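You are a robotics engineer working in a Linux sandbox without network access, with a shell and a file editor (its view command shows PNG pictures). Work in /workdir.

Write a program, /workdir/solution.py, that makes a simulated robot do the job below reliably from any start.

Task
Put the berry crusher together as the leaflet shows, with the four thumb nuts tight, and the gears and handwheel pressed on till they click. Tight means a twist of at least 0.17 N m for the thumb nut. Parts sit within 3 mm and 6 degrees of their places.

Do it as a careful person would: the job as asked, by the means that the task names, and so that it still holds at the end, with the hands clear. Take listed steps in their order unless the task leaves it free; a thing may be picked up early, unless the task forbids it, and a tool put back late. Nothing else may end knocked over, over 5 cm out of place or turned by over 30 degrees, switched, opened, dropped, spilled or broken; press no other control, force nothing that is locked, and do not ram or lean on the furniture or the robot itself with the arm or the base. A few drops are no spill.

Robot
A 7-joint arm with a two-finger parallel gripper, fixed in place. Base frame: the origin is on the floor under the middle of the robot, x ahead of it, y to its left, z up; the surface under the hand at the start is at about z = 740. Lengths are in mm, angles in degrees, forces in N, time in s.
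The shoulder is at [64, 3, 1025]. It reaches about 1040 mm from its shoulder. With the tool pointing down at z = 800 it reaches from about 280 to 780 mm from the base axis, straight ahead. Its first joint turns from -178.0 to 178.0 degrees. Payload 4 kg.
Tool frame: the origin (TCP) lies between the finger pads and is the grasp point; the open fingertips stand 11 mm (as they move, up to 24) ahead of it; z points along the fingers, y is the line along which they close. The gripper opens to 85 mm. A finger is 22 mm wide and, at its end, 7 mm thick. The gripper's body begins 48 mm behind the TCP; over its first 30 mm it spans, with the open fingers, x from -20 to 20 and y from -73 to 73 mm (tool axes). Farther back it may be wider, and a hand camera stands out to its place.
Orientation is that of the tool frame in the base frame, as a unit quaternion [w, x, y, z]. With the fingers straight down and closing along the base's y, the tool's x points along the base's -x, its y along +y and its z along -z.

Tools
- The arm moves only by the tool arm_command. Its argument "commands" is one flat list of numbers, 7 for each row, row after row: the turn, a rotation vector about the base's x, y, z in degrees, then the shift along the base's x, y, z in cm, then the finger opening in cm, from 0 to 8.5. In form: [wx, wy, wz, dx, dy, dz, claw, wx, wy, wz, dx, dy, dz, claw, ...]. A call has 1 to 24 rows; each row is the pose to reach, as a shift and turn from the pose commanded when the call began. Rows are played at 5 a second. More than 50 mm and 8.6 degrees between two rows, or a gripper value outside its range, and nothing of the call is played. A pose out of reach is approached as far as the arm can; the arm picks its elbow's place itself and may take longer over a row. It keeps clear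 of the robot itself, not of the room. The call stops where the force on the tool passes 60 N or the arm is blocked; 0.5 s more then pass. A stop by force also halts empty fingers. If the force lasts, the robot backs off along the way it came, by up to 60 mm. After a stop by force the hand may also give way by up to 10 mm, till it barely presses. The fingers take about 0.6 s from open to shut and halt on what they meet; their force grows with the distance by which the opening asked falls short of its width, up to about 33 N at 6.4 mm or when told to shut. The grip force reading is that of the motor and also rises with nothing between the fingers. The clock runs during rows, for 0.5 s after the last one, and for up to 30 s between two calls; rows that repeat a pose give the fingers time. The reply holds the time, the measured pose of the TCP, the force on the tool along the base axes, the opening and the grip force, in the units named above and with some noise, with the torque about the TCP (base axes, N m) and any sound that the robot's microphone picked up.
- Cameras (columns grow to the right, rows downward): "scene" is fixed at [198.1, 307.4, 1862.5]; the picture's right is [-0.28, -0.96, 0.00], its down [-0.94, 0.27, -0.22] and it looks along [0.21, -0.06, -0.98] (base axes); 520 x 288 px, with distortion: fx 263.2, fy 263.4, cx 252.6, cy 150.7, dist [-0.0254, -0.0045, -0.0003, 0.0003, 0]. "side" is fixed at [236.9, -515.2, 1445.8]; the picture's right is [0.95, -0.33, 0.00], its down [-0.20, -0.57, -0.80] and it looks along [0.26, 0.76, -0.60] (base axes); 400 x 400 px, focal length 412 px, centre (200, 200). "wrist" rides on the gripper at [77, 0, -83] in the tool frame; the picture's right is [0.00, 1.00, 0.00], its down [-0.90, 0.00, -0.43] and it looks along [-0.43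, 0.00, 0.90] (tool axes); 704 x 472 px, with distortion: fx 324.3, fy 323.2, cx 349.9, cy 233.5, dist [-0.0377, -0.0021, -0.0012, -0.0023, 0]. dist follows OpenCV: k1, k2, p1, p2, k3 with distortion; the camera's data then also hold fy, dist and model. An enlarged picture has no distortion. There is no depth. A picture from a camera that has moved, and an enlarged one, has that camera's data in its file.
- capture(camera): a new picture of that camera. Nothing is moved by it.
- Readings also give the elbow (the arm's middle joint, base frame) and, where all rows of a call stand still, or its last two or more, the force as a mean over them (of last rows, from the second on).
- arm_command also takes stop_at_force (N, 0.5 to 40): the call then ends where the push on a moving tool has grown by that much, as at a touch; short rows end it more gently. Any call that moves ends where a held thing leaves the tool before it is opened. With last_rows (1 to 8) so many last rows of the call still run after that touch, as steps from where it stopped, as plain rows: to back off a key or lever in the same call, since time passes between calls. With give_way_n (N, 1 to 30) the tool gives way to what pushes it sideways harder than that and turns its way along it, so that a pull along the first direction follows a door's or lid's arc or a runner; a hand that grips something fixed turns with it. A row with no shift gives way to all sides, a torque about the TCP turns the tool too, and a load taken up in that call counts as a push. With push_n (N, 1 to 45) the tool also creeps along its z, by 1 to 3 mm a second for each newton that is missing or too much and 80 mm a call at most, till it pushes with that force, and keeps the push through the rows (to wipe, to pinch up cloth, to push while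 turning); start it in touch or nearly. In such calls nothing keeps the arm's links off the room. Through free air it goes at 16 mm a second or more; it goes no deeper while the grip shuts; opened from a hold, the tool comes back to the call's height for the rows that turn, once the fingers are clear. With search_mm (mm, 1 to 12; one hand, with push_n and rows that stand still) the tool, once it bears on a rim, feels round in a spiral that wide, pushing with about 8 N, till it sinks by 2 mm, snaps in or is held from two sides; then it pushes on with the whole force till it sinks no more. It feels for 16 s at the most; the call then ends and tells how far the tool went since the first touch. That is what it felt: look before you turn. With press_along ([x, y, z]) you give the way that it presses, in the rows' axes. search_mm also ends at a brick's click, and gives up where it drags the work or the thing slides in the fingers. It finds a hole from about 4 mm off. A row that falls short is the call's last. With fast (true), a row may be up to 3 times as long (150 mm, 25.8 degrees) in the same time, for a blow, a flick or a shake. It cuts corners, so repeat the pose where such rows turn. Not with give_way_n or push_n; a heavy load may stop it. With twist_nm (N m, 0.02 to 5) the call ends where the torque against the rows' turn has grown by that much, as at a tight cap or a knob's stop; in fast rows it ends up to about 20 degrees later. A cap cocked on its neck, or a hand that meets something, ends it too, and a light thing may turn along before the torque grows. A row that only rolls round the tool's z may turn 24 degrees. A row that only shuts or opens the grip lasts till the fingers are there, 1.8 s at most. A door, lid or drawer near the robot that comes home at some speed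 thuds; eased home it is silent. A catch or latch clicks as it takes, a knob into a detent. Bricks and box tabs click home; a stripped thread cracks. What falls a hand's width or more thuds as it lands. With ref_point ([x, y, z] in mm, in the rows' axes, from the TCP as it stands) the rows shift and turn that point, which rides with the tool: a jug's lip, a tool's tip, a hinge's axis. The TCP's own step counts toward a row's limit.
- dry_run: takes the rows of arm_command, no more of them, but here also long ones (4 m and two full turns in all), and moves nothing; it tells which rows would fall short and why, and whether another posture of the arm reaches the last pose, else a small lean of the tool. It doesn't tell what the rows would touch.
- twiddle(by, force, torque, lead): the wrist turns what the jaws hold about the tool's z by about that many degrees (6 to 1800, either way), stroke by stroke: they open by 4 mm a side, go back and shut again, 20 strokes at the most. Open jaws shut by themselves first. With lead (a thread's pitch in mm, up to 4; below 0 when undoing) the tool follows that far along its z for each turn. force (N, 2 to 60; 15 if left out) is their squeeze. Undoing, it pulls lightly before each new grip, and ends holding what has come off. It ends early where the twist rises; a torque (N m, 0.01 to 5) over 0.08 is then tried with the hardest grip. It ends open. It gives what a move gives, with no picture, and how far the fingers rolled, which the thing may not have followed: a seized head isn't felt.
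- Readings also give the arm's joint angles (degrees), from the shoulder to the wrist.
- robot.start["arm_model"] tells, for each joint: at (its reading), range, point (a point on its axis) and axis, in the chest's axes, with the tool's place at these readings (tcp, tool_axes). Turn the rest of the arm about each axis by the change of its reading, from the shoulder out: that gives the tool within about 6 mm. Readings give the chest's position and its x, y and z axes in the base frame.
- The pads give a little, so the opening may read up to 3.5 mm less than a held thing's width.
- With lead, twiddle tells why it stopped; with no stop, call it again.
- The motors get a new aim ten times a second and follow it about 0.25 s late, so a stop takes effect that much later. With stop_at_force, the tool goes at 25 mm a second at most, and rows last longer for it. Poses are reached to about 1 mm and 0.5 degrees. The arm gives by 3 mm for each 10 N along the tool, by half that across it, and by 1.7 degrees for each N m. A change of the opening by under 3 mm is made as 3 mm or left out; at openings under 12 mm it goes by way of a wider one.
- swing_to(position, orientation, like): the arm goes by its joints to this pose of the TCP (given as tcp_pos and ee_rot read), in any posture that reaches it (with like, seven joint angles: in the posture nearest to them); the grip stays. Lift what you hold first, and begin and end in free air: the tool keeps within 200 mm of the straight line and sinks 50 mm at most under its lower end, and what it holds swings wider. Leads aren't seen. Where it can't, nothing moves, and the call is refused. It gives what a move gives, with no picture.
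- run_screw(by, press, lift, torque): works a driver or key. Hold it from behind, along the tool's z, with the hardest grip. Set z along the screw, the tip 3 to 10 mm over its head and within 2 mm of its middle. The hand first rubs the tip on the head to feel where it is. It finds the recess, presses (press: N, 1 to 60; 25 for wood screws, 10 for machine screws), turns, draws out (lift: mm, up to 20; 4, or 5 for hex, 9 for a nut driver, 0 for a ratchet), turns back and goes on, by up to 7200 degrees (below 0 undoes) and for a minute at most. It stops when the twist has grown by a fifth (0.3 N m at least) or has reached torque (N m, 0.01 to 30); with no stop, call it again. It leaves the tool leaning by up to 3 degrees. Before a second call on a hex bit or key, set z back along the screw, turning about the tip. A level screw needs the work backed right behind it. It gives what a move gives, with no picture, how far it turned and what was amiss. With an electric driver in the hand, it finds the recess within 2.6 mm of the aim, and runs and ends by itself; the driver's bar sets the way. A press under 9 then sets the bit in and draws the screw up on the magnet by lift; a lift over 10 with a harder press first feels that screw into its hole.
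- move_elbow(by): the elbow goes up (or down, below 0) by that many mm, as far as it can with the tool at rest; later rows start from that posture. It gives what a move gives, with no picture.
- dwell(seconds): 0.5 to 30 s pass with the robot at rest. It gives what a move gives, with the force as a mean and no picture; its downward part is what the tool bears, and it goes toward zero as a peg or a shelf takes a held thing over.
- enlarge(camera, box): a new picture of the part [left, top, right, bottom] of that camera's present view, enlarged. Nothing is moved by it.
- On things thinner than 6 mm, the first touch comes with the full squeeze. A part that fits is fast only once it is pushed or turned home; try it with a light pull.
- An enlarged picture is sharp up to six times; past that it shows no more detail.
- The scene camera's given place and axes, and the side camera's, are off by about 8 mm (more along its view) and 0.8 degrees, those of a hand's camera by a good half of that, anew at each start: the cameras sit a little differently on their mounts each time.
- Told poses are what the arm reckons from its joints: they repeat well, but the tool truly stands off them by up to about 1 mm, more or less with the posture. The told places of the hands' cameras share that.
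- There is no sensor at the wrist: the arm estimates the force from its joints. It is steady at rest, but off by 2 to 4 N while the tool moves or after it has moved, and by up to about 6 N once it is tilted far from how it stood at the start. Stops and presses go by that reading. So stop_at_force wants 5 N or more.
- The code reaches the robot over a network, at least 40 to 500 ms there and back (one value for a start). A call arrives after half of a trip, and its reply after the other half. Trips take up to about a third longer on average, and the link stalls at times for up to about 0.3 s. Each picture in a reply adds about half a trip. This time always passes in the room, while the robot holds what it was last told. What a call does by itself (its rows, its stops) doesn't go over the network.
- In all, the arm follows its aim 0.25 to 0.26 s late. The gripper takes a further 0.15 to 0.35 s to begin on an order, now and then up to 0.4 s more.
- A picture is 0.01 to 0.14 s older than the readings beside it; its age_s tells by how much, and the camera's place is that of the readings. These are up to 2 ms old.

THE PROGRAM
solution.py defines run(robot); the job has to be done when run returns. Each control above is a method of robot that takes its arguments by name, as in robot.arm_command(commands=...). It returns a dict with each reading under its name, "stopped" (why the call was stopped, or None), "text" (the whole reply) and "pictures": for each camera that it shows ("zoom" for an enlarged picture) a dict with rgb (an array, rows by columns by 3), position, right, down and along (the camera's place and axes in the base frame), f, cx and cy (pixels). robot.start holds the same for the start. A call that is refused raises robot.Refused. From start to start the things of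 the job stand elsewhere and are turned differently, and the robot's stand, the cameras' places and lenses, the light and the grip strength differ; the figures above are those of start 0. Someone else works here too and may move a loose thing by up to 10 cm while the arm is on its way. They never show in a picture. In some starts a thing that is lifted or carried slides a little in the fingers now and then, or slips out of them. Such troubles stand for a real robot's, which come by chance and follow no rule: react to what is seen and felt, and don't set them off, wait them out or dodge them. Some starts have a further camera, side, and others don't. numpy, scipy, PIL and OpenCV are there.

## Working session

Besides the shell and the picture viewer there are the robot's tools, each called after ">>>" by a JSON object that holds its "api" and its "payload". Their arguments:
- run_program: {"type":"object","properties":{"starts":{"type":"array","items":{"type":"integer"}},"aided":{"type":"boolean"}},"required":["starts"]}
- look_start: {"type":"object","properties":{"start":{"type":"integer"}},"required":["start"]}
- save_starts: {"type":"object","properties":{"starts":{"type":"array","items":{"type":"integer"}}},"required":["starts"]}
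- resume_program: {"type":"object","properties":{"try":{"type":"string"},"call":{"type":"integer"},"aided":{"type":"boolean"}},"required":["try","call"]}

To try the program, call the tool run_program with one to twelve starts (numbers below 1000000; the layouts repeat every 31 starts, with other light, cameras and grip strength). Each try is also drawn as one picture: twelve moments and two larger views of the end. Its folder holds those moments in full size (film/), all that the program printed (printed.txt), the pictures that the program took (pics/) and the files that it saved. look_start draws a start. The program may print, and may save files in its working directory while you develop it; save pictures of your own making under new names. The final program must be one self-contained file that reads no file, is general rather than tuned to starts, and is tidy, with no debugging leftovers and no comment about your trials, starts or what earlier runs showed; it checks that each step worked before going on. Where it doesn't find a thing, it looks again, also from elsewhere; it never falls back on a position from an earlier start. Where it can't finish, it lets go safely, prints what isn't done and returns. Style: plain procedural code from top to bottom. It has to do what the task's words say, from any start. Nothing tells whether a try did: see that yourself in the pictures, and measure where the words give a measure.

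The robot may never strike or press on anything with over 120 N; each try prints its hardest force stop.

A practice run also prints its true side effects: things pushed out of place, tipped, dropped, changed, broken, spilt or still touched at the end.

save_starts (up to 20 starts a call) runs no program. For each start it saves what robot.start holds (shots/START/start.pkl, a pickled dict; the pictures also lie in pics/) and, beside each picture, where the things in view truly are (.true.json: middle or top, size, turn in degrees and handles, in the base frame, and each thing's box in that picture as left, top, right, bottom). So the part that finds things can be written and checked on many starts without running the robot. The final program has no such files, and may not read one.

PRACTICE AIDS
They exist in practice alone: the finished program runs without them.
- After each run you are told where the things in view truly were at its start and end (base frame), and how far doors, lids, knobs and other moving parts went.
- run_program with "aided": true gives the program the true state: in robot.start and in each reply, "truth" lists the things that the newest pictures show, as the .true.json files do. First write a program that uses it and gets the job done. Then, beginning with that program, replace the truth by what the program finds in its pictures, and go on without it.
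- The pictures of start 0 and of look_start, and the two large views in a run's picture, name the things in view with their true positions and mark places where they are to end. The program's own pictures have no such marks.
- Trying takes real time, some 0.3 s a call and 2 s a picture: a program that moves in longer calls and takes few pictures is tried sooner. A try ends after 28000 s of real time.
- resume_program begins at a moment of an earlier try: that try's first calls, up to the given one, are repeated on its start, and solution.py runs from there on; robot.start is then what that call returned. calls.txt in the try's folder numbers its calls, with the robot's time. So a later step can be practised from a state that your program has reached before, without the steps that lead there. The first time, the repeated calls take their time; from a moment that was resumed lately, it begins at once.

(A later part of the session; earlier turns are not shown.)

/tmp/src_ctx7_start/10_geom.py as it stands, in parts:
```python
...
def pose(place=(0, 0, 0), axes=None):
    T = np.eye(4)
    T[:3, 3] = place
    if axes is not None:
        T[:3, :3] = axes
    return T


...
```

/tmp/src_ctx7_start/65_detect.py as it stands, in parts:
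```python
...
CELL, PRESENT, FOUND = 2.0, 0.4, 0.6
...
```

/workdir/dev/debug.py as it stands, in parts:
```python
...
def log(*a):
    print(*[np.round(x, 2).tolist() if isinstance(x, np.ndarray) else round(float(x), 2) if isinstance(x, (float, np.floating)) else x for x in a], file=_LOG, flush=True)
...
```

```bash
cd /workdir; cat dev/t6.py dev/t3.py dev/debug.py dev/story.py dev/eng.py dev/resume.sh; ls runs | tail -15; ls runs/023_start62 | head -30; nproc; free -m
```

```text
# whole assembly with drops injected on the way to the seat
_travel, _insert, _fit_part, _survey, _leave = travel, insert, fit_part, survey, leave
_DROPS = {}; _ARMED = []
def survey():
    global _RNG
    _survey(); checkpoint('s0'); _RNG = np.random.default_rng(int(abs(S.frame[0, 3]) * 7) + 3)
    _DROPS.update({'wheel': 2, 'hopper': 2, str(_RNG.choice(['pan', 'blue roller', 'red roller', 'pan', 'none', 'red gear'])): 1})
def insert(step, place):
    if _DROPS.get(step.name):
        _DROPS[step.name] -= 1; _ARMED.append(step.name)
    _insert(step, place)
def travel(T, floor=0.0, opening=None):
    if not (_ARMED and S.held): return _travel(T, floor, opening)
    name = _ARMED.pop(); poses = [S.aim]
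    for P in route(T): poses += line(poses[-1], P, 25)
    n = int(len(poses) * _RNG.uniform(0.5, 1.0)); n = max(n, 3)
    rows = poses[1:n + 3] + [poses[min(n + 2, len(poses) - 1)]]
    first = max(0, n - 12)
    if first: play(rows[:first])
    claws = [0.0 if i < n - 2 else (S.held.width + 14) / 10 for i in range(len(rows))]
    cmd = [[*rotation_vector(P[:3, :3] @ S.aim[:3, :3].T), *(P[:3, 3] - S.aim[:3, 3]) / 10, c] for P, c in list(zip(rows, claws))[first:]]
    take_readings(S.robot.arm_command(commands=np.round(cmd, 4).ravel().tolist()))
    S.aim = S.tool; S.opening = S.held.width + 14
    log('## DROP', name, 'natural', apply(inverse(S.frame), (S.tool @ S.held.grip)[:3, 3]), n, len(poses))
    raise Trouble('injected')
def fit_part(step):
    try:
        _fit_part(step); log('## OK', step.name) if step.name in _DROPS else None
    except Hopeless as e:
        log('## FAILED', step.name, e); print('failed', step.name, e)
        if step.name != 'wheel': raise
        if S.held: set_opening(60); S.held = None
    checkpoint(f's{sum(t.seated for t in S.things)-1}')
def leave(step):
    import resource; log('END', step and step.name, 'rss', resource.getrusage(resource.RUSAGE_SELF).ru_maxrss//1024); _leave(step)
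_fit_part, _survey, _make_steps, _leave = fit_part, survey, make_steps, leave
def fit_part(step): _fit_part(step); checkpoint(f's{sum(t.seated for t in S.things)-1}')
def survey(): _survey(); checkpoint('s0')
def leave(step):
    import resource; log('END', step and step.name, 'rss', resource.getrusage(resource.RUSAGE_SELF).ru_maxrss//1024); _leave(step)
if '_STATE' in globals():
    def begin(robot): restore(robot)
    def calibrate(): pass
    def survey(): pass
    def make_steps(): return _make_steps()[sum(t.seated for t in S.things)-1:]

# ---- debugging layer (practice only)
import pickle, base64, time as _time
_LOG = open('log.txt', 'w')
def log(*a):
    print(*[np.round(x, 2).tolist() if isinstance(x, np.ndarray) else round(float(x), 2) if isinstance(x, (float, np.floating)) else x for x in a], file=_LOG, flush=True)
_N = [0, 0, 0]
def keep_view(v):
    _N[0] += 1; v.n = _N[0]
    d = {k: getattr(v, k) for k in ('told', 'T', 'focal', 'centre', 'dist', 'tool')}
    d['width'] = S.width; d['png'] = cv2.imencode('.png', v.rgb)[1]
    d['things'] = [(t.kind.name, t.T, t.seated, t.grip if t is S.held else None) for t in S.things]; d['tint'] = S.tint
    pickle.dump(d, open(f'v{v.n:03d}.pkl', 'wb'))
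    return v
_wrist_view = wrist_view
def wrist_view(p):
    v = keep_view(_wrist_view(p)); log('   view', v.n, 'call', _N[1]); return v
def show(view, items, cover=()):
    im = getattr(view, 'drawn', None)
    if im is None:
        im = cv2.resize((255 * (view.rgb[:, :, ::-1] / 255.) ** 0.75).astype(np.uint8), None, fx=2, fy=2, interpolation=cv2.INTER_CUBIC)
    for m, T in items:
        e = visible_edges(view, m, T, cover)
        for p, a in zip((e.pixels + 0.5) * 2 - 0.5, e.along):
            cv2.line(im, tuple(np.rint((p - a * 1.5) * 16).astype(int).tolist()), tuple(np.rint((p + a * 1.5) * 16).astype(int).tolist()), (255, 0, 255), 1, cv2.LINE_AA, 4)
    view.drawn = im
    cv2.imwrite(f's{view.n:03d}.jpg', im, [cv2.IMWRITE_JPEG_QUALITY, 88])
class _Robot:
    def __init__(self, r): self.r, self.start, self.Refused = r, r.start, r.Refused
    def __getattr__(self, name):
        def call(**k):
            _N[1] += 1
            out = getattr(self.r, name)(**k)
            _N[2] = out.get('time', _N[2])
            extra = [l for l in out['text'].split('\n') if l and not l.startswith(_PLAIN)]
            if name not in ('capture', 'enlarge') and (extra or out.get('stopped')): log('   >>', _N[1], name, ' / '.join(extra)[:420])
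            return out
        return call
_PLAIN = ('time:', 'tcp_pos', 'ee_rot', 'contact_force', 'moment', 'width', 'grasp_force', 'joint angles', 'elbow', 'chest', 'mean force', 'joints allow', 'stops so far')
_begin = begin
def begin(robot): _begin(_Robot(robot))
def checkpoint(label):
    d = {k: v for k, v in vars(S).items() if k not in ('robot', 'kinds', 'hands', 'things', 'held', 'channels')}
    d['things'] = [{**vars(t), 'kind': t.kind.name, 'is_held': t is S.held} for t in S.things]; d['N'] = list(_N)
    pickle.dump(d, open(f'ck_{label}.pkl', 'wb')); log('== checkpoint', label, 'call', _N[1], 't', _N[2], 'j', S.joints.round())
def restore(robot):
    d = pickle.loads(base64.b64decode(_STATE)); _N[:] = d.pop('N')
    vars(S).update(last_seen=None, shunned=[], fastened=False); vars(S).update(d); S.last_seen = S.last_seen if isinstance(S.last_seen, dict) else {}; S.robot = _Robot(robot); S.kinds = make_kinds(); S.hands = {}; S.channels = []
    S.things = [SimpleNamespace(**{'stray': False, **t, 'kind': S.kinds[t['kind']]}) for t in d['things']]
    S.held = next((t for t in S.things if t.is_held), None)
import sys,re
for run in sys.argv[1:]:
    print('=====',run); v=0; out=[]
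    for l in open(f'/workdir/runs/{run}/log.txt'):
        l=l.strip()
        if l.startswith('view'): v=int(l.split()[1]); continue
        if not re.search(r'^##|TROUBLE|^END|ASIDE|^PLAN|CAUGHT|FOUND|left the tool|blocked|crack',l) or l.startswith('>>') and 'left the tool' in l: continue
        l=re.sub(r'; the commanded pose[^)]*','',l); l=re.sub(r'(\d{2,})\.\d+',r'\1',l); l=re.sub(r'-?0\.0\b','0',l); l=re.sub(r'\.0\b','',l).replace(', ',',')
        if l.startswith(('PLAN','ASIDE')): l=' '.join(l.split()[:-1]); l=l.replace(' [0,0,-1]','')
        l=l.replace('TROUBLE the ','T! ').replace('hand did not get through','blocked')
        out.append((v,l))
    seen={}; line=''
    for v,l in out:
        if l.startswith('## DROP') : seen={}
        key=re.sub(r'[-\d.,\[\] ]+','',l); seen[key]=seen.get(key,0)+1
        if seen[key]>3: continue
        line+=f' v{v} {l[:125]} |'
        if l.startswith(('## OK','## FAILED')): print(line); line=''
    print(line)
import glob,pickle,sys,json,time
for _f in sorted(glob.glob('/workdir/src/[0-8]*.py')): exec(compile(open(_f).read(),_f,'exec'))
np.set_printoptions(precision=2,suppress=True,linewidth=170)
CAL0=np.array([-0.45,0.03,-0.22,1.75,-0.08,-3.0])
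def calT(c): return pose(c[3:],rotation(c[:3]))
def loadv(n,cal=None,run='005_start0'):
    p=pickle.load(open(f'/workdir/runs/{run}/{n}.pkl','rb')); v=make_view(p); v.name=n
    v.T=v.told@calT(CAL0 if cal is None else cal); v.tool=pose(p['tcp'],p['R'])
    v.cover=placed_planes([planes_of(s) for s in mirrored([box(-13,13,41,75,-70,13)],1)],v.tool)
    return v
def draw(view,items,s=1,cover=(),crop=False,gamma=0.75):
    im=(255*(view.rgb[:,:,::-1]/255.)**gamma).astype(np.uint8)
    im=cv2.resize(im,None,fx=s,fy=s,interpolation=cv2.INTER_CUBIC); allp=[]
    for m,T in items:
        e=visible_edges(view,m,T,cover)
        for p,a in zip(e.pixels,e.along):
            p=(p+0.5)*s-0.5; allp.append(p)
            cv2.line(im,tuple(np.rint((p-a*1.5)*16).astype(int).tolist()),tuple(np.rint((p+a*1.5)*16).astype(int).tolist()),(255,0,255),1,cv2.LINE_AA,4)
    if crop and allp:
        a=np.maximum(np.min(allp,0)-20,0).astype(int); b=(np.max(allp,0)+20).astype(int); im=im[a[1]:b[1],a[0]:b[0]]
    return np.ascontiguousarray(im)
def stack(rows,name='/tmp/a.png'):
    def pad(i,h,w): return cv2.copyMakeBorder(i,0,h-i.shape[0],0,w-i.shape[1],0)
    R=[np.hstack([pad(i,max(j.shape[0] for j in r),i.shape[1]+4) for i in r]) for r in rows]
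    cv2.imwrite(name,np.vstack([pad(i,i.shape[0]+4,max(j.shape[1] for j in R)) for i in R]))
def fitbox(im,w,h):
    s=min(w/im.shape[1],h/im.shape[0]); return cv2.resize(im,None,fx=s,fy=s,interpolation=cv2.INTER_AREA if s<1 else cv2.INTER_CUBIC)
def grid_of(ims,cols,w=420,h=300,name='/tmp/a.png'):
    ims=[fitbox(i,w,h) for i in ims]; stack([ims[i:i+cols] for i in range(0,len(ims),cols)],name)
def param_fit(build,P,free,views,T,step=2.0137,spreads=(1.5,1,1,.7,.5,.4,.3,.3),cal=False,perview=0.3,dofs=((X,Y),(Z,)),verbose=True):
    """fit shape parameters + pose (+ mount, + small per-view shifts)"""
    P=dict(P); base={id(v):v.T.copy() for v in views}; off=np.zeros((len(views),6)); c=np.zeros(6)
    for sp in spreads:
        m=make_model(*build(**P),step=step); D=[]
        for k in free:
            m2=make_model(*build(**{**P,k:P[k]+1e-4}),step=step)
            if len(m2.points)!=len(m.points): m2=make_model(*build(**{**P,k:P[k]-1e-4}),step=step); D.append((m.points-m2.points)/1e-4)
            else: D.append((m2.points-m.points)/1e-4)
        mo=twists(T,*dofs); n0=len(free); n1=n0+len(mo); n2=n1+6; N=n2+6*len(views); H=np.zeros((N,N)); g=np.zeros(N); mets=[]
        for i,v in enumerate(views):
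            e=visible_edges(v,m,T)
            if len(e.index)<3: continue
            wd=np.maximum(sp*e.scale,0.9); o,w=nearest_edges(edge_profiles(v,e,int(2.5*wd.max())+2),wd)
            mets.append(((w>0)&(abs(o)<1.3*wd)).mean())
            w=np.sqrt(w)/(1+(o/wd)**2)/np.maximum(0.25*e.scale,0.7)
            J=np.zeros((len(o),N))
            for k in range(n0): J[:,k]=((project(v,e.points+0.05*D[k][e.index]@T[:3,:3].T)-e.pixels)*e.normals).sum(1)/0.05
            J[:,n0:n1]=edge_rates(v,e,mo); cm=twists(v.T,(X,Y,Z),(X,Y,Z))[[3,4,5,0,1,2]]; Jc=-edge_rates(v,e,cm)
            if cal: J[:,n1:n2]=Jc
            J[:,n2+6*i:n2+6*i+6]=Jc
            J*=w[:,None]; H+=J.T@J; g+=J.T@(o*w)
        pri=np.tile(1/(perview*np.array([.15,.15,.15,1,1,1]))**2,len(views))*4
        H[np.diag_indices(N)]+=np.r_[np.full(n2,0.05),pri]; g[n2:]-=pri*off.ravel()
        d=np.linalg.solve(H,g)
        for k,n in enumerate(free): P[n]+=float(np.clip(d[k],-sp*1.5,sp*1.5))
        T=displaced(T,mo,d[n0:n1]); c+=d[n1:n2]; off+=d[n2:].reshape(-1,6)
        for i,v in enumerate(views): v.T=base[id(v)]@calT(c)@calT(off[i])
    if verbose:
        print({k:round(P[k],2) for k in free}); print('pose',T[:3,3],round(heading(T[:3,0]),2),'met',np.array(mets),'cal',c,'off sd',off.std(0))
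    return P,T,make_model(*build(**P),step=step),off
def rv(run,n):
    f=glob.glob((f'/workdir/runs/{run}v{n:03d}.pkl' if run.endswith('/') else f'/workdir/runs/{run}*/v{n:03d}.pkl'))[0]; d=pickle.load(open(f,'rb')); A=d['told']
    v=make_view(dict(rgb=cv2.imdecode(d['png'],1),position=A[:3,3],right=A[:3,0],down=A[:3,1],along=A[:3,2],f=d['focal'][0],fy=d['focal'][1],cx=d['centre'][0]+.5,cy=d['centre'][1]+.5,dist=d['dist']))
    v.T=d['T']; v.tool=d['tool']; v.width=d['width']; v.n=n
    v.cover=placed_planes([(a,b+1.2) for a,b in map(planes_of,finger_solids(d['width']))],v.tool)
    return v
def offline(start=0):
    d=pickle.load(open(f'/workdir/shots/{start}/start.pkl','rb')); begin(SimpleNamespace(start=d)); return d
def log(*a): print(*a)
def show(*a): pass
def world(run,n):
    f=glob.glob(f'/workdir/runs/{run}*/v{n:03d}.pkl')[0]; d=pickle.load(open(f,'rb'))
    S.things=[SimpleNamespace(kind=S.kinds[a],T=T,seated=s,grip=g,stray=False,level=T[2,3]) for a,T,s,g in d['things']]; S.tint=d['tint']; S.width=d['width']; S.tool=d['tool']
    S.held=next((t for t in S.things if t.grip is not None),None); S.frame=S.things[0].T; S.bench=S.frame[2,3]
    return rv(run,n)
def load_ck(run,label):
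    d=pickle.load(open(glob.glob(f'/workdir/runs/{run}*/ck_{label}.pkl')[0],'rb')); d.pop('N'); kinds=S.kinds
    vars(S).update(d); S.things=[SimpleNamespace(**{'stray':False,**t,'kind':kinds[t['kind']]}) for t in d['things']]; S.held=None; S.last_seen={}
def rss():
    import resource; return resource.getrusage(resource.RUSAGE_SELF).ru_maxrss//1024
def fc(T): M=inverse(S.frame)@T; return np.r_[M[:3,3],heading(M[:3,0])].round(1)
#!/bin/bash
# resume.sh run label main.py
cd /workdir
python3 - "$@" <<'PY'
import sys,pickle,base64,glob
f=glob.glob(f'runs/{sys.argv[1]}*/ck_{sys.argv[2]}.pkl')[0]; b=open(f,'rb').read()
open('/tmp/state.py','w').write(f"_STATE={base64.b64encode(b)!r}\n"); print('try',f.split('/')[1],'call',pickle.loads(b)['N'][1])
PY
dev/build.sh /tmp/state.py $3
022_start37
022_start40
022_start42
022_start43
022_start8
023_start62
023_start63
023_start64
023_start65
023_start66
023_start67
023_start68
023_start69
023_start70
023_start71
calls.txt
ck_s0.pkl
ck_s1.pkl
ck_s10.pkl
ck_s11.pkl
ck_s12.pkl
ck_s13.pkl
ck_s14.pkl
ck_s15.pkl
ck_s16.pkl
ck_s17.pkl
ck_s2.pkl
ck_s3.pkl
ck_s4.pkl
ck_s5.pkl
ck_s6.pkl
ck_s7.pkl
ck_s8.pkl
ck_s9.pkl
film
film.png
log.txt
pics
printed.txt
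s020.jpg
s021.jpg
s022.jpg
s023.jpg
s024.jpg
s025.jpg
2
               total        used        free      shared  buff/cache   available
Mem:            3984         413        2956          13         887        3570
Swap:              0           0           0
```

```bash
cd /workdir; python3 dev/story.py 023_start62 023_start66 023_start68 023_start69 2>&1 | cut -c1-220 | tail -150
```

```text
===== 023_start62
 v19 PLAN pan 0 23 0 | v28 PLAN bearing 0 36 0 | v36 CAUGHT [0.29,0.7,26] 0.54 up 0.06 | v41 PLAN bearing 0 36 0 | v50 PLAN bearing 0 36 0 | v68 PLAN blue roller 0 55 0 | v70 T! blue roller is not where it was 55 [220,-4
 v354 PLAN hopper 0 23 0 | v358 ## DROP hopper natural [0.39,0.17,158] 22 26 | v358 TROUBLE injected 16 [-71,-0.85,251] | v377 FOUND hopper [-156,120,76] [-1,0,-0.07] 0.85 | v377 PLAN hopper -55 23 3.53 | v381 ## DROP ho
 v525 END hopper rss 312 |
===== 023_start66
 v19 PLAN pan 0 23 0 | v28 PLAN bearing 0 36 0 | v37 PLAN bearing 0 36 0 | v46 PLAN bearing 0 36 0 | v64 PLAN blue roller 0 55 0 | v73 PLAN red roller 8 55 0.99 | v77 ## DROP red roller natural [8.76,17,186] 22 38 | v77 
 v102 PLAN guard 0 25 0 | v111 PLAN guard 0 25 0 | v120 PLAN bar 0 35 0 | v129 PLAN bar -16 35 0.64 | v138 PLAN nut 0 41 0 | v147 PLAN nut 0 41 0 | v155 CAUGHT [0.78,0,5.94] 3.57 up 0.1 | v160 PLAN nut 0 41 0 | v178 PLAN
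 v364 PLAN hopper 0 23 0 | v368 ## DROP hopper natural [-184,79,90] 17 35 | v368 TROUBLE injected 16 [-245,102,184] | v371 FOUND hopper [-270,102,51] [0,-0.91,0.42] 0.77 | v371 PLAN hopper -45 23 1.8 | v375 ## DROP hoppe
 v411 END hopper rss 313 |
===== 023_start68
 v19 PLAN pan 8 23 0.32 | v28 PLAN bearing 0 36 0 | v37 PLAN bearing 0 36 0 | v46 PLAN bearing -32 36 1.28 | v50 T! blocked (stopped in row 19: the held thing left the tool) 0 [-2.08,117,111] | v53 FOUND bearing [55,153,
 v382 PLAN hopper -55 23 2.2 | v386 ## DROP hopper natural [-0.39,0.63,170] 29 30 | v386 TROUBLE injected 16 [-71,-14,262] | v458 FOUND hopper [-4.72,88,129] [0.05,-0.01,1] 0.51 | v458 PLAN hopper 0 23 0 | v459 T! hopper
 v531 END hopper rss 313 |
===== 023_start69
 v19 PLAN pan 0 23 1.33 | v28 PLAN bearing 0 36 0 | v37 PLAN bearing 0 36 0 | v46 PLAN bearing 8 36 0.32 | v64 PLAN blue roller 0 55 0 | v68 T! blocked (stopped in row 4: the held thing left the tool) 0 [253,-49,71] | v7
 v365 PLAN hopper 25 23 1 | v369 T! blocked (stopped in row 4: the held thing left the tool) 0 [-262,66,136] | v372 FOUND hopper [-313,66,44] [0,0,1] 0.85 | v372 PLAN hopper 25 23 1 | v376 ## DROP hopper natural [0.72,-0
 v531 END hopper rss 313 |
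```

```bash
cd /workdir; cat > dev/story2.py <<'EOF'
import sys,re
# story2.py pattern run... : only events that mention the pattern
pat=sys.argv[1]
for run in sys.argv[2:]:
    print('=====',run); v=0; on=False; prev=None
    for l in open(f'/workdir/runs/{run}/log.txt'):
        l=l.strip()
        if l.startswith('view'): v=int(l.split()[1]); continue
        if l.startswith(('PLAN','ASIDE','SHOVE')): on=bool(re.search(pat,l))
        if not on: continue
        if not re.search(r'^##|TROUBLE|^END|ASIDE|^PLAN|CAUGHT|FOUND|blocked|crack|SHOVE|resync|UNWIND|out of reach',l): continue
        l=re.sub(r'; the commanded pose[^)]*','',l); l=re.sub(r'(\d{2,})\.\d+',r'\1',l); l=re.sub(r'-?0\.0\b','0',l); l=re.sub(r'\.0\b','',l).replace(', ',',')
        l=l.replace('TROUBLE the ','T! ').replace('hand did not get through','blocked')
        if l!=prev: print(f' v{v}',l[:170])
        prev=l
EOF
python3 dev/story2.py wheel 023_start62 023_start66 | head -120
```

```text
===== 023_start62
 v181 PLAN wheel -30 39 1.2 [0,0,-1] [[-0.87,0.48,-0.13],[135,-26,90]]
 v185 ## DROP wheel natural [148,-21,137] 24 30
 v185 TROUBLE injected 37 [181,-26,138]
 v198 >> 579 arm_command out of reach,approached as far as the arm can: row 19 (row 19: the arm would meet the robot's body; short by 18 mm and 0 degrees)
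 v198 T! blocked (out of reach) 85 [-363,-423,384]
 v198 UNWIND [54,34,-112,93,37,103,32] 384
 v199 UNWIND [-8.2,50,-89,68,63,102,59] 330
 v211 >> 613 arm_command out of reach,approached as far as the arm can: row 18 (row 18: the arm would meet the robot's body; short by 8 mm and 0 degrees)
 v211 T! blocked (out of reach) 85 [-370,-422,386]
 v211 UNWIND [48,23,-102,91,29,96,46] 386
 v212 UNWIND [-7.5,44,-77,68,55,95,64] 330
 v224 >> 647 arm_command out of reach,approached as far as the arm can: row 18 (row 18: the arm would meet the robot's body; short by 7 mm and 0 degrees)
 v224 T! blocked (out of reach) 85 [-368,-422,387]
 v224 UNWIND [49,25,-104,91,30,97,43] 387
 v225 UNWIND [-7.9,45,-80,68,57,96,62] 330
 v237 >> 681 arm_command out of reach,approached as far as the arm can: row 18 (row 18: the arm would meet the robot's body; short by 6 mm and 0 degrees)
 v237 T! blocked (out of reach) 85 [-361,-419,387]
 v237 UNWIND [53,33,-112,92,36,103,32] 387
 v238 UNWIND [-8.2,49,-88,68,63,101,59] 331
 v250 >> 715 arm_command out of reach,approached as far as the arm can: row 18 (row 18: the arm would meet the robot's body; short by 9 mm and 0 degrees)
 v250 T! blocked (out of reach) 85 [-370,-425,387]
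 v250 UNWIND [50,25,-104,91,30,97,43] 388
 v251 UNWIND [-8.1,45,-80,68,56,96,62] 330
 v263 >> 749 arm_command out of reach,approached as far as the arm can: row 18 (row 18: the arm would meet the robot's body; short by 6 mm and 0 degrees)
 v263 T! blocked (out of reach) 85 [-362,-421,388]
 v263 UNWIND [54,33,-111,92,36,104,31] 388
 v264 UNWIND [-8.2,49,-88,68,62,101,60] 329
 v276 >> 783 arm_command out of reach,approached as far as the arm can: row 19 (row 19: the arm would meet the robot's body; short by 18 mm and 0 degrees)
 v276 T! blocked (out of reach) 85 [-364,-419,383]
 v276 UNWIND [47,25,-106,93,30,96,43] 383
 v277 UNWIND [-8.2,46,-81,68,57,97,62] 330
 v289 >> 817 arm_command out of reach,approached as far as the arm can: row 18 (row 18: the arm would meet the robot's body; short by 7 mm and 0 degrees)
 v289 T! blocked (out of reach) 85 [-363,-423,388]
 v289 UNWIND [52,30,-109,92,34,101,35] 388
 v290 UNWIND [-8.2,49,-88,68,62,101,60] 329
 v302 >> 851 arm_command out of reach,approached as far as the arm can: row 18 (row 18: the arm would meet the robot's body; short by 5 mm and 0 degrees)
 v302 T! blocked (out of reach) 85 [-368,-423,385]
 v302 UNWIND [49,25,-104,92,30,97,44] 385
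 v303 UNWIND [-8.1,45,-81,68,56,96,62] 329
 v315 >> 885 arm_command out of reach,approached as far as the arm can: row 18 (row 18: the arm would meet the robot's body; short by 7 mm and 0 degrees)
 v315 T! blocked (out of reach) 85 [-368,-422,385]
 v315 UNWIND [49,25,-104,92,30,97,43] 385
 v316 UNWIND [-8.3,46,-81,68,57,97,62] 331
 v328 >> 919 arm_command out of reach,approached as far as the arm can: row 18 (row 18: the arm would meet the robot's body; short by 7 mm and 0 degrees)
 v328 T! blocked (out of reach) 85 [-362,-423,388]
 v328 UNWIND [49,27,-107,92,32,99,38] 388
 v329 UNWIND [-8.1,48,-86,68,61,100,60] 330
 v341 >> 953 arm_command out of reach,approached as far as the arm can: row 19 (row 19: the arm would meet the robot's body; short by 15 mm and 0 degrees)
 v341 T! blocked (out of reach) 85 [-364,-424,390]
 v341 UNWIND [52,30,-109,92,34,101,35] 390
 v342 UNWIND [-7.7,49,-87,67,62,101,60] 330
 v354 >> 987 arm_command out of reach,approached as far as the arm can: row 19 (row 19: the arm would meet the robot's body; short by 15 mm and 0 degrees)
 v354 T! blocked (out of reach) 85 [-361,-420,383]
 v354 ## FAILED wheel the blocked (out of reach)
===== 023_start66
 v197 PLAN wheel -30 39 1.2 [0,0,-1] [[-0.87,0.43,-0.25],[135,-25,92]]
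 v201 ## DROP wheel natural [166,17,74] 12 21
 v201 TROUBLE injected 37 [196,11,89]
 v204 FOUND wheel [151,14,26] [0,0,1] 0.76
 v204 PLAN wheel -30 39 1.2 [0,0,-1] [[-0.87,0.43,-0.25],[135,-25,92]]
 v208 ## DROP wheel natural [154,-21,83] 22 26
 v208 TROUBLE injected 36 [187,-26,86]
 v221 >> 666 arm_command out of reach,approached as far as the arm can: row 18 (row 18: the arm would meet the robot's body; short by 7 mm and 0 degrees)
 v221 T! blocked (out of reach) 85 [-417,-431,394]
 v221 UNWIND [54,29,-106,90,32,101,32] 394
 v222 UNWIND [-9.3,51,-86,62,64,102,63] 330
 v234 >> 700 arm_command out of reach,approached as far as the arm can: row 18 (row 18: the arm would meet the robot's body; short by 9 mm and 0 degrees)
 v234 T! blocked (out of reach) 85 [-421,-425,393]
 v234 UNWIND [51,25,-102,89,29,98,39] 393
 v235 UNWIND [-9,47,-77,63,58,97,65] 328
 v247 >> 734 arm_command out of reach,approached as far as the arm can: row 18 (row 18: the arm would meet the robot's body; short by 8 mm and 0 degrees)
 v247 T! blocked (out of reach) 85 [-420,-427,394]
 v247 UNWIND [52,26,-103,89,30,99,38] 394
 v248 UNWIND [-8.9,49,-81,62,61,100,64] 330
 v260 >> 768 arm_command out of reach,approached as far as the arm can: row 18 (row 18: the arm would meet the robot's body; short by 8 mm and 0 degrees)
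 v260 T! blocked (out of reach) 85 [-418,-434,395]
 v260 UNWIND [56,30,-107,89,34,103,30] 395
 v261 UNWIND [-9.3,51,-86,62,64,102,63] 330
 v273 >> 802 arm_command out of reach,approached as far as the arm can: row 18 (row 18: the arm would meet the robot's body; short by 9 mm and 0 degrees)
 v273 T! blocked (out of reach) 85 [-421,-424,393]
 v273 UNWIND [51,25,-102,89,29,98,39] 393
 v274 UNWIND [-8.8,47,-78,62,58,98,66] 329
 v286 >> 836 arm_command out of reach,approached as far as the arm can: row 18 (row 18: the arm would meet the robot's body; short by 3 mm and 0 degrees)
 v286 T! blocked (out of reach) 85 [-417,-431,394]
 v286 UNWIND [56,32,-109,90,35,104,29] 394
 v287 UNWIND [-9.3,50,-84,62,63,101,63] 330
 v299 >> 870 arm_command out of reach,approached as far as the arm can: row 18 (row 18: the arm would meet the robot's body; short by 8 mm and 0 degrees)
 v299 T! blocked (out of reach) 85 [-413,-422,390]
 v299 UNWIND [48,25,-104,91,29,97,40] 390
 v300 UNWIND [-9.2,47,-79,63,59,98,65] 329
 v312 >> 904 arm_command out of reach,approached as far as the arm can: row 19 (row 19: the arm would meet the robot's body; short by 20 mm and 0 degrees)
 v312 T! blocked (out of reach) 85 [-414,-429,393]
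 v312 UNWIND [57,33,-111,90,36,105,27] 393
 v313 UNWIND [-9.3,51,-86,62,65,103,63] 330
 v325 >> 938 arm_command out of reach,approached as far as the arm can: row 19 (row 19: the arm would meet the robot's body; short by 17 mm and 0 degrees)
 v325 T! blocked (out of reach) 85 [-414,-428,392]
 v325 UNWIND [55,32,-110,91,35,103,30] 392
 v326 UNWIND [-9.2,50,-84,62,63,101,63] 329
 v338 >> 972 arm_command out of reach,approached as far as the arm can: row 19 (row 19: the arm would meet the robot's body; short by 20 mm and 0 degrees)
 v338 T! blocked (out of reach) 85 [-416,-430,394]
 v338 UNWIND [56,32,-109,90,35,104,29] 394
 v339 UNWIND [-9,50,-83,62,63,101,63] 330
 v351 >> 1006 arm_command out of reach,approached as far as the arm can: row 18 (row 18: the arm would meet the robot's body; short by 6 mm and 0 degrees)
 v351 T! blocked (out of reach) 85 [-418,-425,393]
 v351 UNWIND [51,26,-104,90,30,99,37] 393
 v352 UNWIND [-9,49,-81,62,61,100,64] 330
 v364 >> 1040 arm_command out of reach,approached as far as the arm can: row 18 (row 18: the arm would meet the robot's body; short by 4 mm and 0 degrees)
 v364 T! blocked (out of reach) 85 [-417,-432,394]
 v364 ## FAILED wheel the blocked (out of reach)
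```

```bash
cd /workdir; sed -n '545,600p' runs/023_start62/calls.txt | cut -c1-200; grep -n -A60 '## DROP wheel' runs/023_start62/log.txt | cut -c1-250 | head -90
```

```text
545 1699.9 s capture
546 1701.7 s arm_command
547 1705.9 s arm_command
548 1709.7 s arm_command
549 1712.5 s dwell
550 1713.7 s arm_command
551 1719.1 s arm_command
552 1721.1 s arm_command
553 1721.3 s enlarge
554 1726.1 s arm_command
555 1726.4 s enlarge
556 1731.4 s arm_command
557 1731.7 s enlarge
558 1766.6 s arm_command
559 1770.2 s arm_command
560 1770.5 s capture
561 1773.0 s arm_command
562 1773.3 s capture
563 1775.9 s arm_command
564 1776.2 s capture
565 1778.7 s arm_command
566 1779.0 s capture
567 1781.6 s arm_command
568 1781.9 s capture
569 1784.4 s arm_command
570 1784.7 s capture
571 1787.3 s arm_command
572 1787.5 s capture
573 1790.1 s arm_command
574 1790.4 s capture
575 1792.9 s arm_command
576 1793.2 s capture
577 1795.8 s arm_command
578 1796.1 s capture
579 1803.1 s arm_command
580 1805.9 s dwell
581 1806.9 s arm_command
582 1811.9 s arm_command
583 1815.1 s arm_command
584 1815.4 s enlarge
585 1816.8 s arm_command
586 1821.7 s swing_to
587 1824.5 s arm_command
588 1824.7 s enlarge
589 1829.7 s arm_command
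590 1830.0 s enlarge
591 1864.9 s arm_command
592 1868.5 s arm_command
593 1868.8 s capture
594 1871.3 s arm_command
595 1871.6 s capture
596 1874.2 s arm_command
597 1874.4 s capture
598 1877.0 s arm_command
599 1877.3 s capture
600 1879.8 s arm_command
598:## DROP wheel natural [148.76, -21.52, 137.16] 24 30
599-TROUBLE injected 37.3 [181.9, -26.02, 138.96]
600-   view 186 call 553
601-   view 187 call 555
602-   view 188 call 557
603-   locate wheel [323.0, -57.0, 25.0] [(4, 0.43, [0.2, 0.0, -1.0]), (2, 0.4, [0.3, -0.1, -1.0]), (1, 0.4, [0.1, 0.2, -1.0]), (1, 0.4, [0.4, 0.2, 0.9])]
604-   locate wheel [318.0, -67.0, 26.0] [(4, 0.43, [0.4, -0.2, 0.9]), (2, 0.42, [0.3, -0.4, 0.9]), (1, 0.4, [0.5, -0.4, 0.8]), (1, 0.4, [0.5, -0.4, 0.8])]
605-   locate wheel [301.0, -98.0, 26.0] [(-2, 0.27, [-0.8, -0.6, 0.1]), (-3, 0.27, [-0.9, -0.5, 0.1]), (-8, 0.23, [-0.9, -0.3, 0.1]), (-10, 0.22, [-1.0, 0.0, -0.0])]
606-   locate wheel [175.0, -21.0, 138.0] [(-14, 0.23, [0.3, 0.3, -0.9]), (-18, 0.21, [0.3, 0.0, -1.0]), (-27, 0.18, [0.3, 0.1, -1.0]), (-35, 0.18, [-1.0, 0.0, -0.0])]
607-   view 189 call 560
608-   view 190 call 562
609-   view 191 call 564
610-   view 192 call 566
611-   view 193 call 568
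612-   view 194 call 570
613-   view 195 call 572
614-   view 196 call 574
615-   view 197 call 576
616-   view 198 call 578
617-   >> 579 arm_command out of reach, approached as far as the arm can: row 19 (row 19: the arm would meet the robot's body; short by 18.0 mm and 0.0 degrees)
618-TROUBLE the hand did not get through (out of reach) 85.1 [-363.71, -423.04, 384.36]
619-   UNWIND [54.9, 34.4, -112.5, 93.1, 37.4, 103.7, 32.1] 384.46
620-   view 199 call 585
621-   UNWIND [-8.2, 50.3, -89.3, 68.4, 63.8, 102.3, 59.7] 330.96
622-   view 200 call 589
623-   view 201 call 591
624-   locate wheel [323.0, -57.0, 25.0] [(3, 0.42, [0.4, 0.1, -0.9]), (2, 0.4, [0.4, 0.1, -0.9]), (1, 0.39, [0.3, 0.3, -0.9]), (1, 0.39, [0.3, 0.1, -0.9])]
625-   locate wheel [317.0, -68.0, 26.0] [(3, 0.43, [0.4, 0.0, 0.9]), (1, 0.39, [0.3, -0.3, 0.9]), (1, 0.38, [0.5, 0.0, 0.9]), (1, 0.38, [0.5, 0.0, 0.9])]
626-   locate wheel [301.0, -98.0, 26.0] [(-6, 0.24, [-1.0, -0.2, 0.0]), (-8, 0.23, [-1.0, -0.0, -0.0]), (-8, 0.24, [-1.0, -0.0, -0.0]), (-10, 0.22, [-1.0, -0.2, 0.1])]
627-   locate wheel [175.0, -21.0, 138.0] [(-18, 0.22, [-1.0, -0.3, -0.1]), (-20, 0.2, [-0.7, -0.6, -0.4]), (-20, 0.2, [-0.7, -0.6, -0.4]), (-23, 0.2, [-1.0, -0.3, -0.0])]
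628-   view 202 call 594
629-   view 203 call 596
630-   view 204 call 598
631-   view 205 call 600
632-   view 206 call 602
633-   view 207 call 604
634-   view 208 call 606
635-   view 209 call 608
636-   view 210 call 610
637-   view 211 call 612
638-   >> 613 arm_command out of reach, approached as far as the arm can: row 18 (row 18: the arm would meet the robot's body; short by 8.0 mm and 0.0 degrees)
639-TROUBLE the hand did not get through (out of reach) 85.1 [-370.78, -422.47, 386.36]
640-   UNWIND [48.9, 23.9, -102.6, 91.5, 29.1, 96.1, 46.0] 386.46
641-   view 212 call 619
642-   UNWIND [-7.5, 44.4, -77.9, 68.2, 55.0, 95.6, 64.0] 330.46
643-   view 213 call 623
644-   view 214 call 625
645-   locate wheel [324.0, -57.0, 24.0] [(3, 0.42, [0.4, 0.0, -0.9]), (1, 0.39, [0.4, 0.0, -0.9]), (1, 0.39, [0.3, 0.1, 1.0]), (1, 0.38, [0.3, -0.1, -1.0])]
646-   locate wheel [317.0, -68.0, 26.0] [(3, 0.43, [0.4, -0.1, 0.9]), (2, 0.41, [0.6, -0.2, 0.8]), (2, 0.41, [0.6, -0.2, 0.8]), (2, 0.4, [0.4, -0.0, 0.9])]
647-   locate wheel [302.0, -99.0, 26.0] [(-1, 0.31, [-1.0, -0.2, 0.1]), (-1, 0.29, [-0.8, -0.5, 0.1]), (-1, 0.29, [-0.8, -0.5, 0.1]), (-6, 0.25, [-1.0, 0.0, 0.0])]
648-   locate wheel [175.0, -21.0, 138.0] [(-24, 0.21, [0.7, -0.5, -0.5]), (-31, 0.19, [0.8, -0.1, -0.7]), (-32, 0.18, [0.8, -0.4, -0.4]), (-34, 0.17, [-1.0, -0.2, 0.1])]
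649-   view 215 call 628
650-   view 216 call 630
651-   view 217 call 632
652-   view 218 call 634
653-   view 219 call 636
654-   view 220 call 638
655-   view 221 call 640
656-   view 222 call 642
657-   view 223 call 644
658-   view 224 call 646
```

```bash
cd /workdir; for s in 63 64 65 67 70 71; do grep -h checkpoint runs/023_start$s/log.txt | cut -c4-120 | awk '{printf "%s ", $0; if (NR%2==0) print ""}' | head -12; echo; done | head -60; for s in 68 69 65; do grep -h "out of reach," runs/023_start$s/log.txt | cut -c1-200 | head -4; done
```

```text
checkpoint s0 call 43 t 78.1 j [100.0, 40.0, -30.0, 43.0, 19.0, 100.0, 80.0] checkpoint s1 call 70 t 149.8 j [50.0, 52.0, 25.0, 68.0, -21.0, 64.0, -69.0] 
checkpoint s2 call 95 t 185.5 j [45.0, 40.0, 2.0, 79.0, -2.0, 60.0, 2.0] checkpoint s3 call 119 t 217.8 j [46.0, 36.0, 4.0, 88.0, -3.0, 56.0, 4.0] 
checkpoint s4 call 144 t 250.5 j [32.0, 43.0, 4.0, 74.0, -3.0, 64.0, 17.0] checkpoint s5 call 199 t 323.2 j [35.0, 38.0, 10.0, 84.0, -7.0, 59.0, 22.0] 

checkpoint s0 call 43 t 76.2 j [101.0, 39.0, -11.0, 43.0, 7.0, 99.0, 87.0] checkpoint s1 call 618 t 2552.0 j [48.0, 39.0, 30.0, 99.0, -25.0, 49.0, -52.0] 
checkpoint s2 call 644 t 2591.5 j [47.0, 41.0, 15.0, 78.0, -11.0, 62.0, 15.0] checkpoint s3 call 672 t 2628.0 j [48.0, 36.0, 17.0, 88.0, -12.0, 57.0, 17.0] 
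checkpoint s4 call 701 t 2666.1 j [34.0, 45.0, 18.0, 70.0, -14.0, 66.0, 30.0] checkpoint s5 call 735 t 2714.8 j [41.0, 66.0, 48.0, 38.0, -30.0, 107.0, -148.0] 
checkpoint s6 call 761 t 2750.9 j [46.0, 53.0, 32.0, 58.0, -21.0, 83.0, -64.0] checkpoint s7 call 807 t 2824.5 j [51.0, 26.0, 46.0, 89.0, -30.0, 70.0, -72.0] 
checkpoint s8 call 846 t 2892.5 j [52.0, 48.0, 41.0, 67.0, -30.0, 76.0, -58.0] checkpoint s9 call 872 t 2933.6 j [28.0, 32.0, -3.0, 88.0, 2.0, 59.0, 103.0] 
checkpoint s10 call 897 t 2968.6 j [50.0, 36.0, 20.0, 81.0, -13.0, 64.0, 16.0] checkpoint s11 call 923 t 3005.8 j [35.0, 40.0, 19.0, 74.0, -13.0, 68.0, 30.0] 
checkpoint s12 call 954 t 3239.2 j [38.0, 43.0, -3.0, 64.0, 2.0, 73.0, -27.0] checkpoint s13 call 989 t 3472.0 j [66.0, 33.0, 45.0, 93.0, -25.0, 65.0, -131.0] 
checkpoint s14 call 1025 t 3729.6 j [26.0, 47.0, -1.0, 55.0, 0.0, 78.0, -24.0] checkpoint s15 call 1072 t 3999.5 j [40.0, 34.0, 30.0, 84.0, -18.0, 66.0, -116.0] 
checkpoint s16 call 1100 t 4044.1 j [-22.0, 89.0, -35.0, 40.0, -35.0, 97.0, 19.0] checkpoint s17 call 1125 t 4085.8 j [-16.0, 82.0, 0.0, 49.0, -63.0, 108.0, -145.0] 
checkpoint s18 call 1343 t 4605.3 j [-22.0, 82.0, -22.0, 43.0, -40.0, 101.0, 10.0] 
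checkpoint s0 call 42 t 77.8 j [106.0, 40.0, -29.0, 44.0, 19.0, 100.0, 81.0] checkpoint s1 call 89 t 201.6 j [42.0, 51.0, -10.0, 68.0, 17.0, 64.0, 78.0] 
checkpoint s2 call 124 t 245.7 j [52.0, 41.0, 5.0, 78.0, -4.0, 62.0, -2.0] checkpoint s3 call 148 t 279.5 j [52.0, 36.0, 3.0, 87.0, -2.0, 57.0, -2.0] 
checkpoint s4 call 185 t 330.1 j [36.0, 42.0, 2.0, 76.0, -2.0, 63.0, 11.0] checkpoint s5 call 211 t 368.7 j [36.0, 43.0, 2.0, 74.0, 0.0, 71.0, 10.0] 
checkpoint s6 call 236 t 404.3 j [50.0, 61.0, 25.0, 41.0, -18.0, 101.0, -78.0] checkpoint s7 call 285 t 509.7 j [0.0, 36.0, -19.0, 139.0, 48.0, -39.0, 80.0] 

checkpoint s0 call 42 t 73.9 j [106.0, 41.0, -29.0, 42.0, 19.0, 101.0, 81.0] 
checkpoint s0 call 43 t 83.2 j [99.0, 40.0, -31.0, 46.0, 20.0, 98.0, 80.0] checkpoint s1 call 70 t 159.8 j [45.0, 51.0, 16.0, 68.0, -14.0, 63.0, -73.0] 
checkpoint s2 call 104 t 212.6 j [42.0, 40.0, -3.0, 79.0, 2.0, 60.0, -0.0] checkpoint s3 call 128 t 246.9 j [42.0, 36.0, -4.0, 88.0, 3.0, 57.0, -1.0] 
checkpoint s4 call 153 t 284.6 j [28.0, 43.0, -3.0, 73.0, 2.0, 64.0, 14.0] checkpoint s5 call 179 t 324.0 j [25.0, 38.0, -6.0, 84.0, 5.0, 58.0, 13.0] 
checkpoint s6 call 207 t 364.1 j [43.0, 61.0, 17.0, 39.0, -10.0, 100.0, -77.0] 
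checkpoint s0 call 43 t 88.6 j [101.0, 40.0, -30.0, 42.0, 19.0, 102.0, 81.0] checkpoint s1 call 199 t 613.3 j [43.0, 51.0, 12.0, 68.0, -10.0, 62.0, -76.0] 
checkpoint s2 call 233 t 670.3 j [39.0, 41.0, -9.0, 78.0, 7.0, 62.0, -4.0] checkpoint s3 call 257 t 708.5 j [38.0, 36.0, -9.0, 88.0, 6.0, 56.0, -4.0] 
checkpoint s4 call 282 t 748.6 j [26.0, 44.0, -8.0, 73.0, 7.0, 64.0, 10.0] checkpoint s5 call 306 t 787.0 j [23.0, 39.0, -10.0, 83.0, 7.0, 59.0, 10.0] 
checkpoint s6 call 330 t 825.0 j [42.0, 61.0, 14.0, 39.0, -8.0, 100.0, -78.0] checkpoint s7 call 356 t 873.0 j [54.0, 29.0, 22.0, 143.0, 12.0, -37.0, 80.0] 
checkpoint s8 call 386 t 929.7 j [48.0, 45.0, 24.0, 67.0, -18.0, 73.0, -71.0] checkpoint s9 call 420 t 984.0 j [52.0, 33.0, 26.0, 90.0, -16.0, 62.0, -67.0] 
checkpoint s10 call 446 t 1030.8 j [49.0, 36.0, 9.0, 80.0, -6.0, 64.0, 6.0] checkpoint s11 call 476 t 1082.2 j [37.0, 39.0, 12.0, 76.0, -8.0, 66.0, 22.0] 
checkpoint s12 call 505 t 1322.6 j [42.0, 43.0, -4.0, 65.0, 3.0, 73.0, -28.0] checkpoint s13 call 542 t 1566.3 j [70.0, 33.0, 41.0, 91.0, -22.0, 66.0, -134.0] 
checkpoint s14 call 571 t 1804.0 j [30.0, 45.0, -2.0, 60.0, 2.0, 74.0, -23.0] checkpoint s15 call 599 t 2031.6 j [43.0, 31.0, 26.0, 89.0, -16.0, 63.0, -110.0] 
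checkpoint s16 call 666 t 2171.2 j [-16.0, 97.0, -53.0, 27.0, -18.0, 106.0, 10.0] checkpoint s17 call 696 t 2225.6 j [-23.0, 92.0, -52.0, 40.0, -14.0, 100.0, -1.0] 
checkpoint s18 call 791 t 2454.2 j [-26.0, 93.0, -61.0, 42.0, -6.0, 98.0, -5.0] 
   >> 715 arm_command out of reach, approached as far as the arm can: row 19 (row 19: the arm would meet the robot's body; short by 3.0 mm and 0.0 degrees)
   >> 749 arm_command out of reach, approached as far as the arm can: row 19 (row 19: the arm would meet the robot's body; short by 9.0 mm and 0.0 degrees)
   >> 783 arm_command out of reach, approached as far as the arm can: row 19 (row 19: the arm would meet the robot's body; short by 8.0 mm and 0.0 degrees)
   >> 817 arm_command out of reach, approached as far as the arm can: row 19 (row 19: the arm would meet the robot's body; short by 8.0 mm and 0.0 degrees)
   >> 683 arm_command out of reach, approached as far as the arm can: row 19 (row 19: the arm would meet the robot's body; short by 7.0 mm and 0.0 degrees)
   >> 717 arm_command out of reach, approached as far as the arm can: row 20 (row 20: the arm would meet the robot's body; short by 3.0 mm and 0.0 degrees)
   >> 751 arm_command out of reach, approached as far as the arm can: row 20 (row 20: the arm would meet the robot's body; short by 7.0 mm and 0.0 degrees)
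   >> 786 arm_command out of reach, approached as far as the arm can: row 1 (row 1: the arm would meet the robot's body; short by 17.0 mm and 0.0 degrees)
   >> 299 arm_command out of reach, approached as far as the arm can: row 2 (row 2: joint 6, 7 at its end (1 is at the shoulder); short by 17.0 mm and 7.0 degrees)
   >> 301 arm_command out of reach, approached as far as the arm can: row 5 (row 5: joint 6, 7 at its end (1 is at the shoulder); short by 6.0 mm and 0.0 degrees)
   >> 302 arm_command out of reach, approached as far as the arm can: row 4 (row 4: joint 6, 7 at its end (1 is at the shoulder); short by 7.0 mm and 1.0 degrees)
   >> 304 arm_command out of reach, approached as far as the arm can: row 8 (row 8: joint 6, 7 at its end (1 is at the shoulder); short by 6.0 mm and 0.0 degrees)
```

```bash
cd /workdir; ls runs/023_start62/film; cat runs/023_start62/printed.txt; cat dev/raw.py dev/mont.py dev/l3.py; ls runs/023_start62 | grep -v '^[sv][0-9]' 
```

```text
00_0s.png
01_90s.png
02_192s.png
03_381s.png
04_597s.png
05_1133s.png
06_1466s.png
07_2071s.png
08_2554s.png
09_3539s.png
10_4187s.png
11_4857s.png
failed wheel the hand did not get through (out of reach)
failed hopper a hopper was not found
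Stopped: a hopper was not found. Not fitted: hopper
# raw.py cols x0,y0,x1,y1 scale run:n,n,n ...
import sys,cv2,numpy as np,pickle,glob
cols=int(sys.argv[1]); x0,y0,x1,y1=map(int,sys.argv[2].split(',')); s=float(sys.argv[3]); ims=[]
for a in sys.argv[4:]:
    run,ns=a.split(':')
    for n in ns.split(','):
        d=pickle.load(open(sorted(glob.glob(f'/workdir/runs/{run}*/v{int(n):03d}.pkl'),key=len)[0],'rb')); i=cv2.imdecode(d['png'],1)[y0:y1,x0:x1,::-1]
        i=cv2.resize((255*(i/255.)**0.75).astype(np.uint8),None,fx=s,fy=s,interpolation=cv2.INTER_CUBIC if s>1 else cv2.INTER_AREA); cv2.putText(i,f'{run}:{n}',(3,14),0,0.45,(0,255,255),1); ims.append(i)
while len(ims)%cols: ims.append(ims[0]*0)
cv2.imwrite('/tmp/a.png',np.vstack([np.hstack(ims[i:i+cols]) for i in range(0,len(ims),cols)]))
import sys,cv2,numpy as np
# mont.py cols cellw files...
cols=int(sys.argv[1]); w=int(sys.argv[2]); ims=[]
for f in sys.argv[3:]:
    i=cv2.imread(f)
    if i is None: continue
    h=int(w*472/704); s=min(w/i.shape[1],h/i.shape[0]); i=cv2.resize(i,(int(i.shape[1]*s),int(i.shape[0]*s)),interpolation=cv2.INTER_AREA)
    c=np.zeros((h,w,3),np.uint8); c[:i.shape[0],:i.shape[1]]=(255*(i/255.)**0.8).astype(np.uint8)
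    cv2.putText(c,f.split('/')[-1][:-4],(3,14),0,0.5,(0,255,255),1); ims.append(c)
while len(ims)%cols: ims.append(ims[0]*0)
cv2.imwrite('/tmp/a.png',np.vstack([np.hstack(ims[i:i+cols]) for i in range(0,len(ims),cols)]))
# replay the first inspect after each injected drop
exec(open('dev/eng.py').read())
import re
offline(0); ims=[]; want=sys.argv[1].split(',')
for st in sys.argv[2:]:
    run=f'021_start{st}'; L=open(f'runs/{run}/log.txt').read().split('\n')
    for i,l in enumerate(L):
        m=re.match(r'## DROP (.*) (natural|tilted) (\[.*\])',l)
        if not m or m[1] not in want: continue
        ns=[]
        for k in L[i+1:]:
            if k.strip().startswith('view'): ns.append(int(k.split()[1]))
            elif not k.strip().startswith(('>>','resync')): break
        ns=ns[:3]
        if len(ns)<3: continue
        load_ck(run,'s0'); world(run,ns[0]); S.held=None; S.last_seen={}; views=[rv(run,n) for n in ns]; kind=S.kinds[m[1]]; n0=list(S.things)
        views_round=lambda p: views
        G=pose(apply(S.frame,eval(m[3])),S.frame[:3,:3]); t=time.time(); lines=[]
        log=lambda *a: lines.append(' '.join(str(np.round(x,2)) if isinstance(x,(np.ndarray,float)) else str(x) for x in a))
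        inspect(kind,G,FOUND)
        new=[t_ for t_ in S.things if not any(t_ is o for o in n0)]
        print(run,ns[0],m[1],round(time.time()-t),'s',[x for x in lines if x.startswith(('FOUND','   twins'))],'there',[float(x.split()[-1]) for x in lines if 'there' in x],flush=True)
        if not any(t_.kind is kind for t_ in new): print(*[x[:200] for x in lines if 'locate' in x],sep='\n')
        for v in views[::2]:
            im=draw(v,[(t_.kind.model,t_.T) for t_ in new]); cv2.putText(im,f'{st}:{v.n}',(5,25),0,0.9,(0,255,255),2); ims.append(im)
grid_of(ims,4,440,300,f'/tmp/{want[0][:3]}.png')
calls.txt
ck_s0.pkl
ck_s1.pkl
ck_s10.pkl
ck_s11.pkl
ck_s12.pkl
ck_s13.pkl
ck_s14.pkl
ck_s15.pkl
ck_s16.pkl
ck_s17.pkl
ck_s2.pkl
ck_s3.pkl
ck_s4.pkl
ck_s5.pkl
ck_s6.pkl
ck_s7.pkl
ck_s8.pkl
ck_s9.pkl
film
film.png
log.txt
pics
printed.txt
solution.py
```

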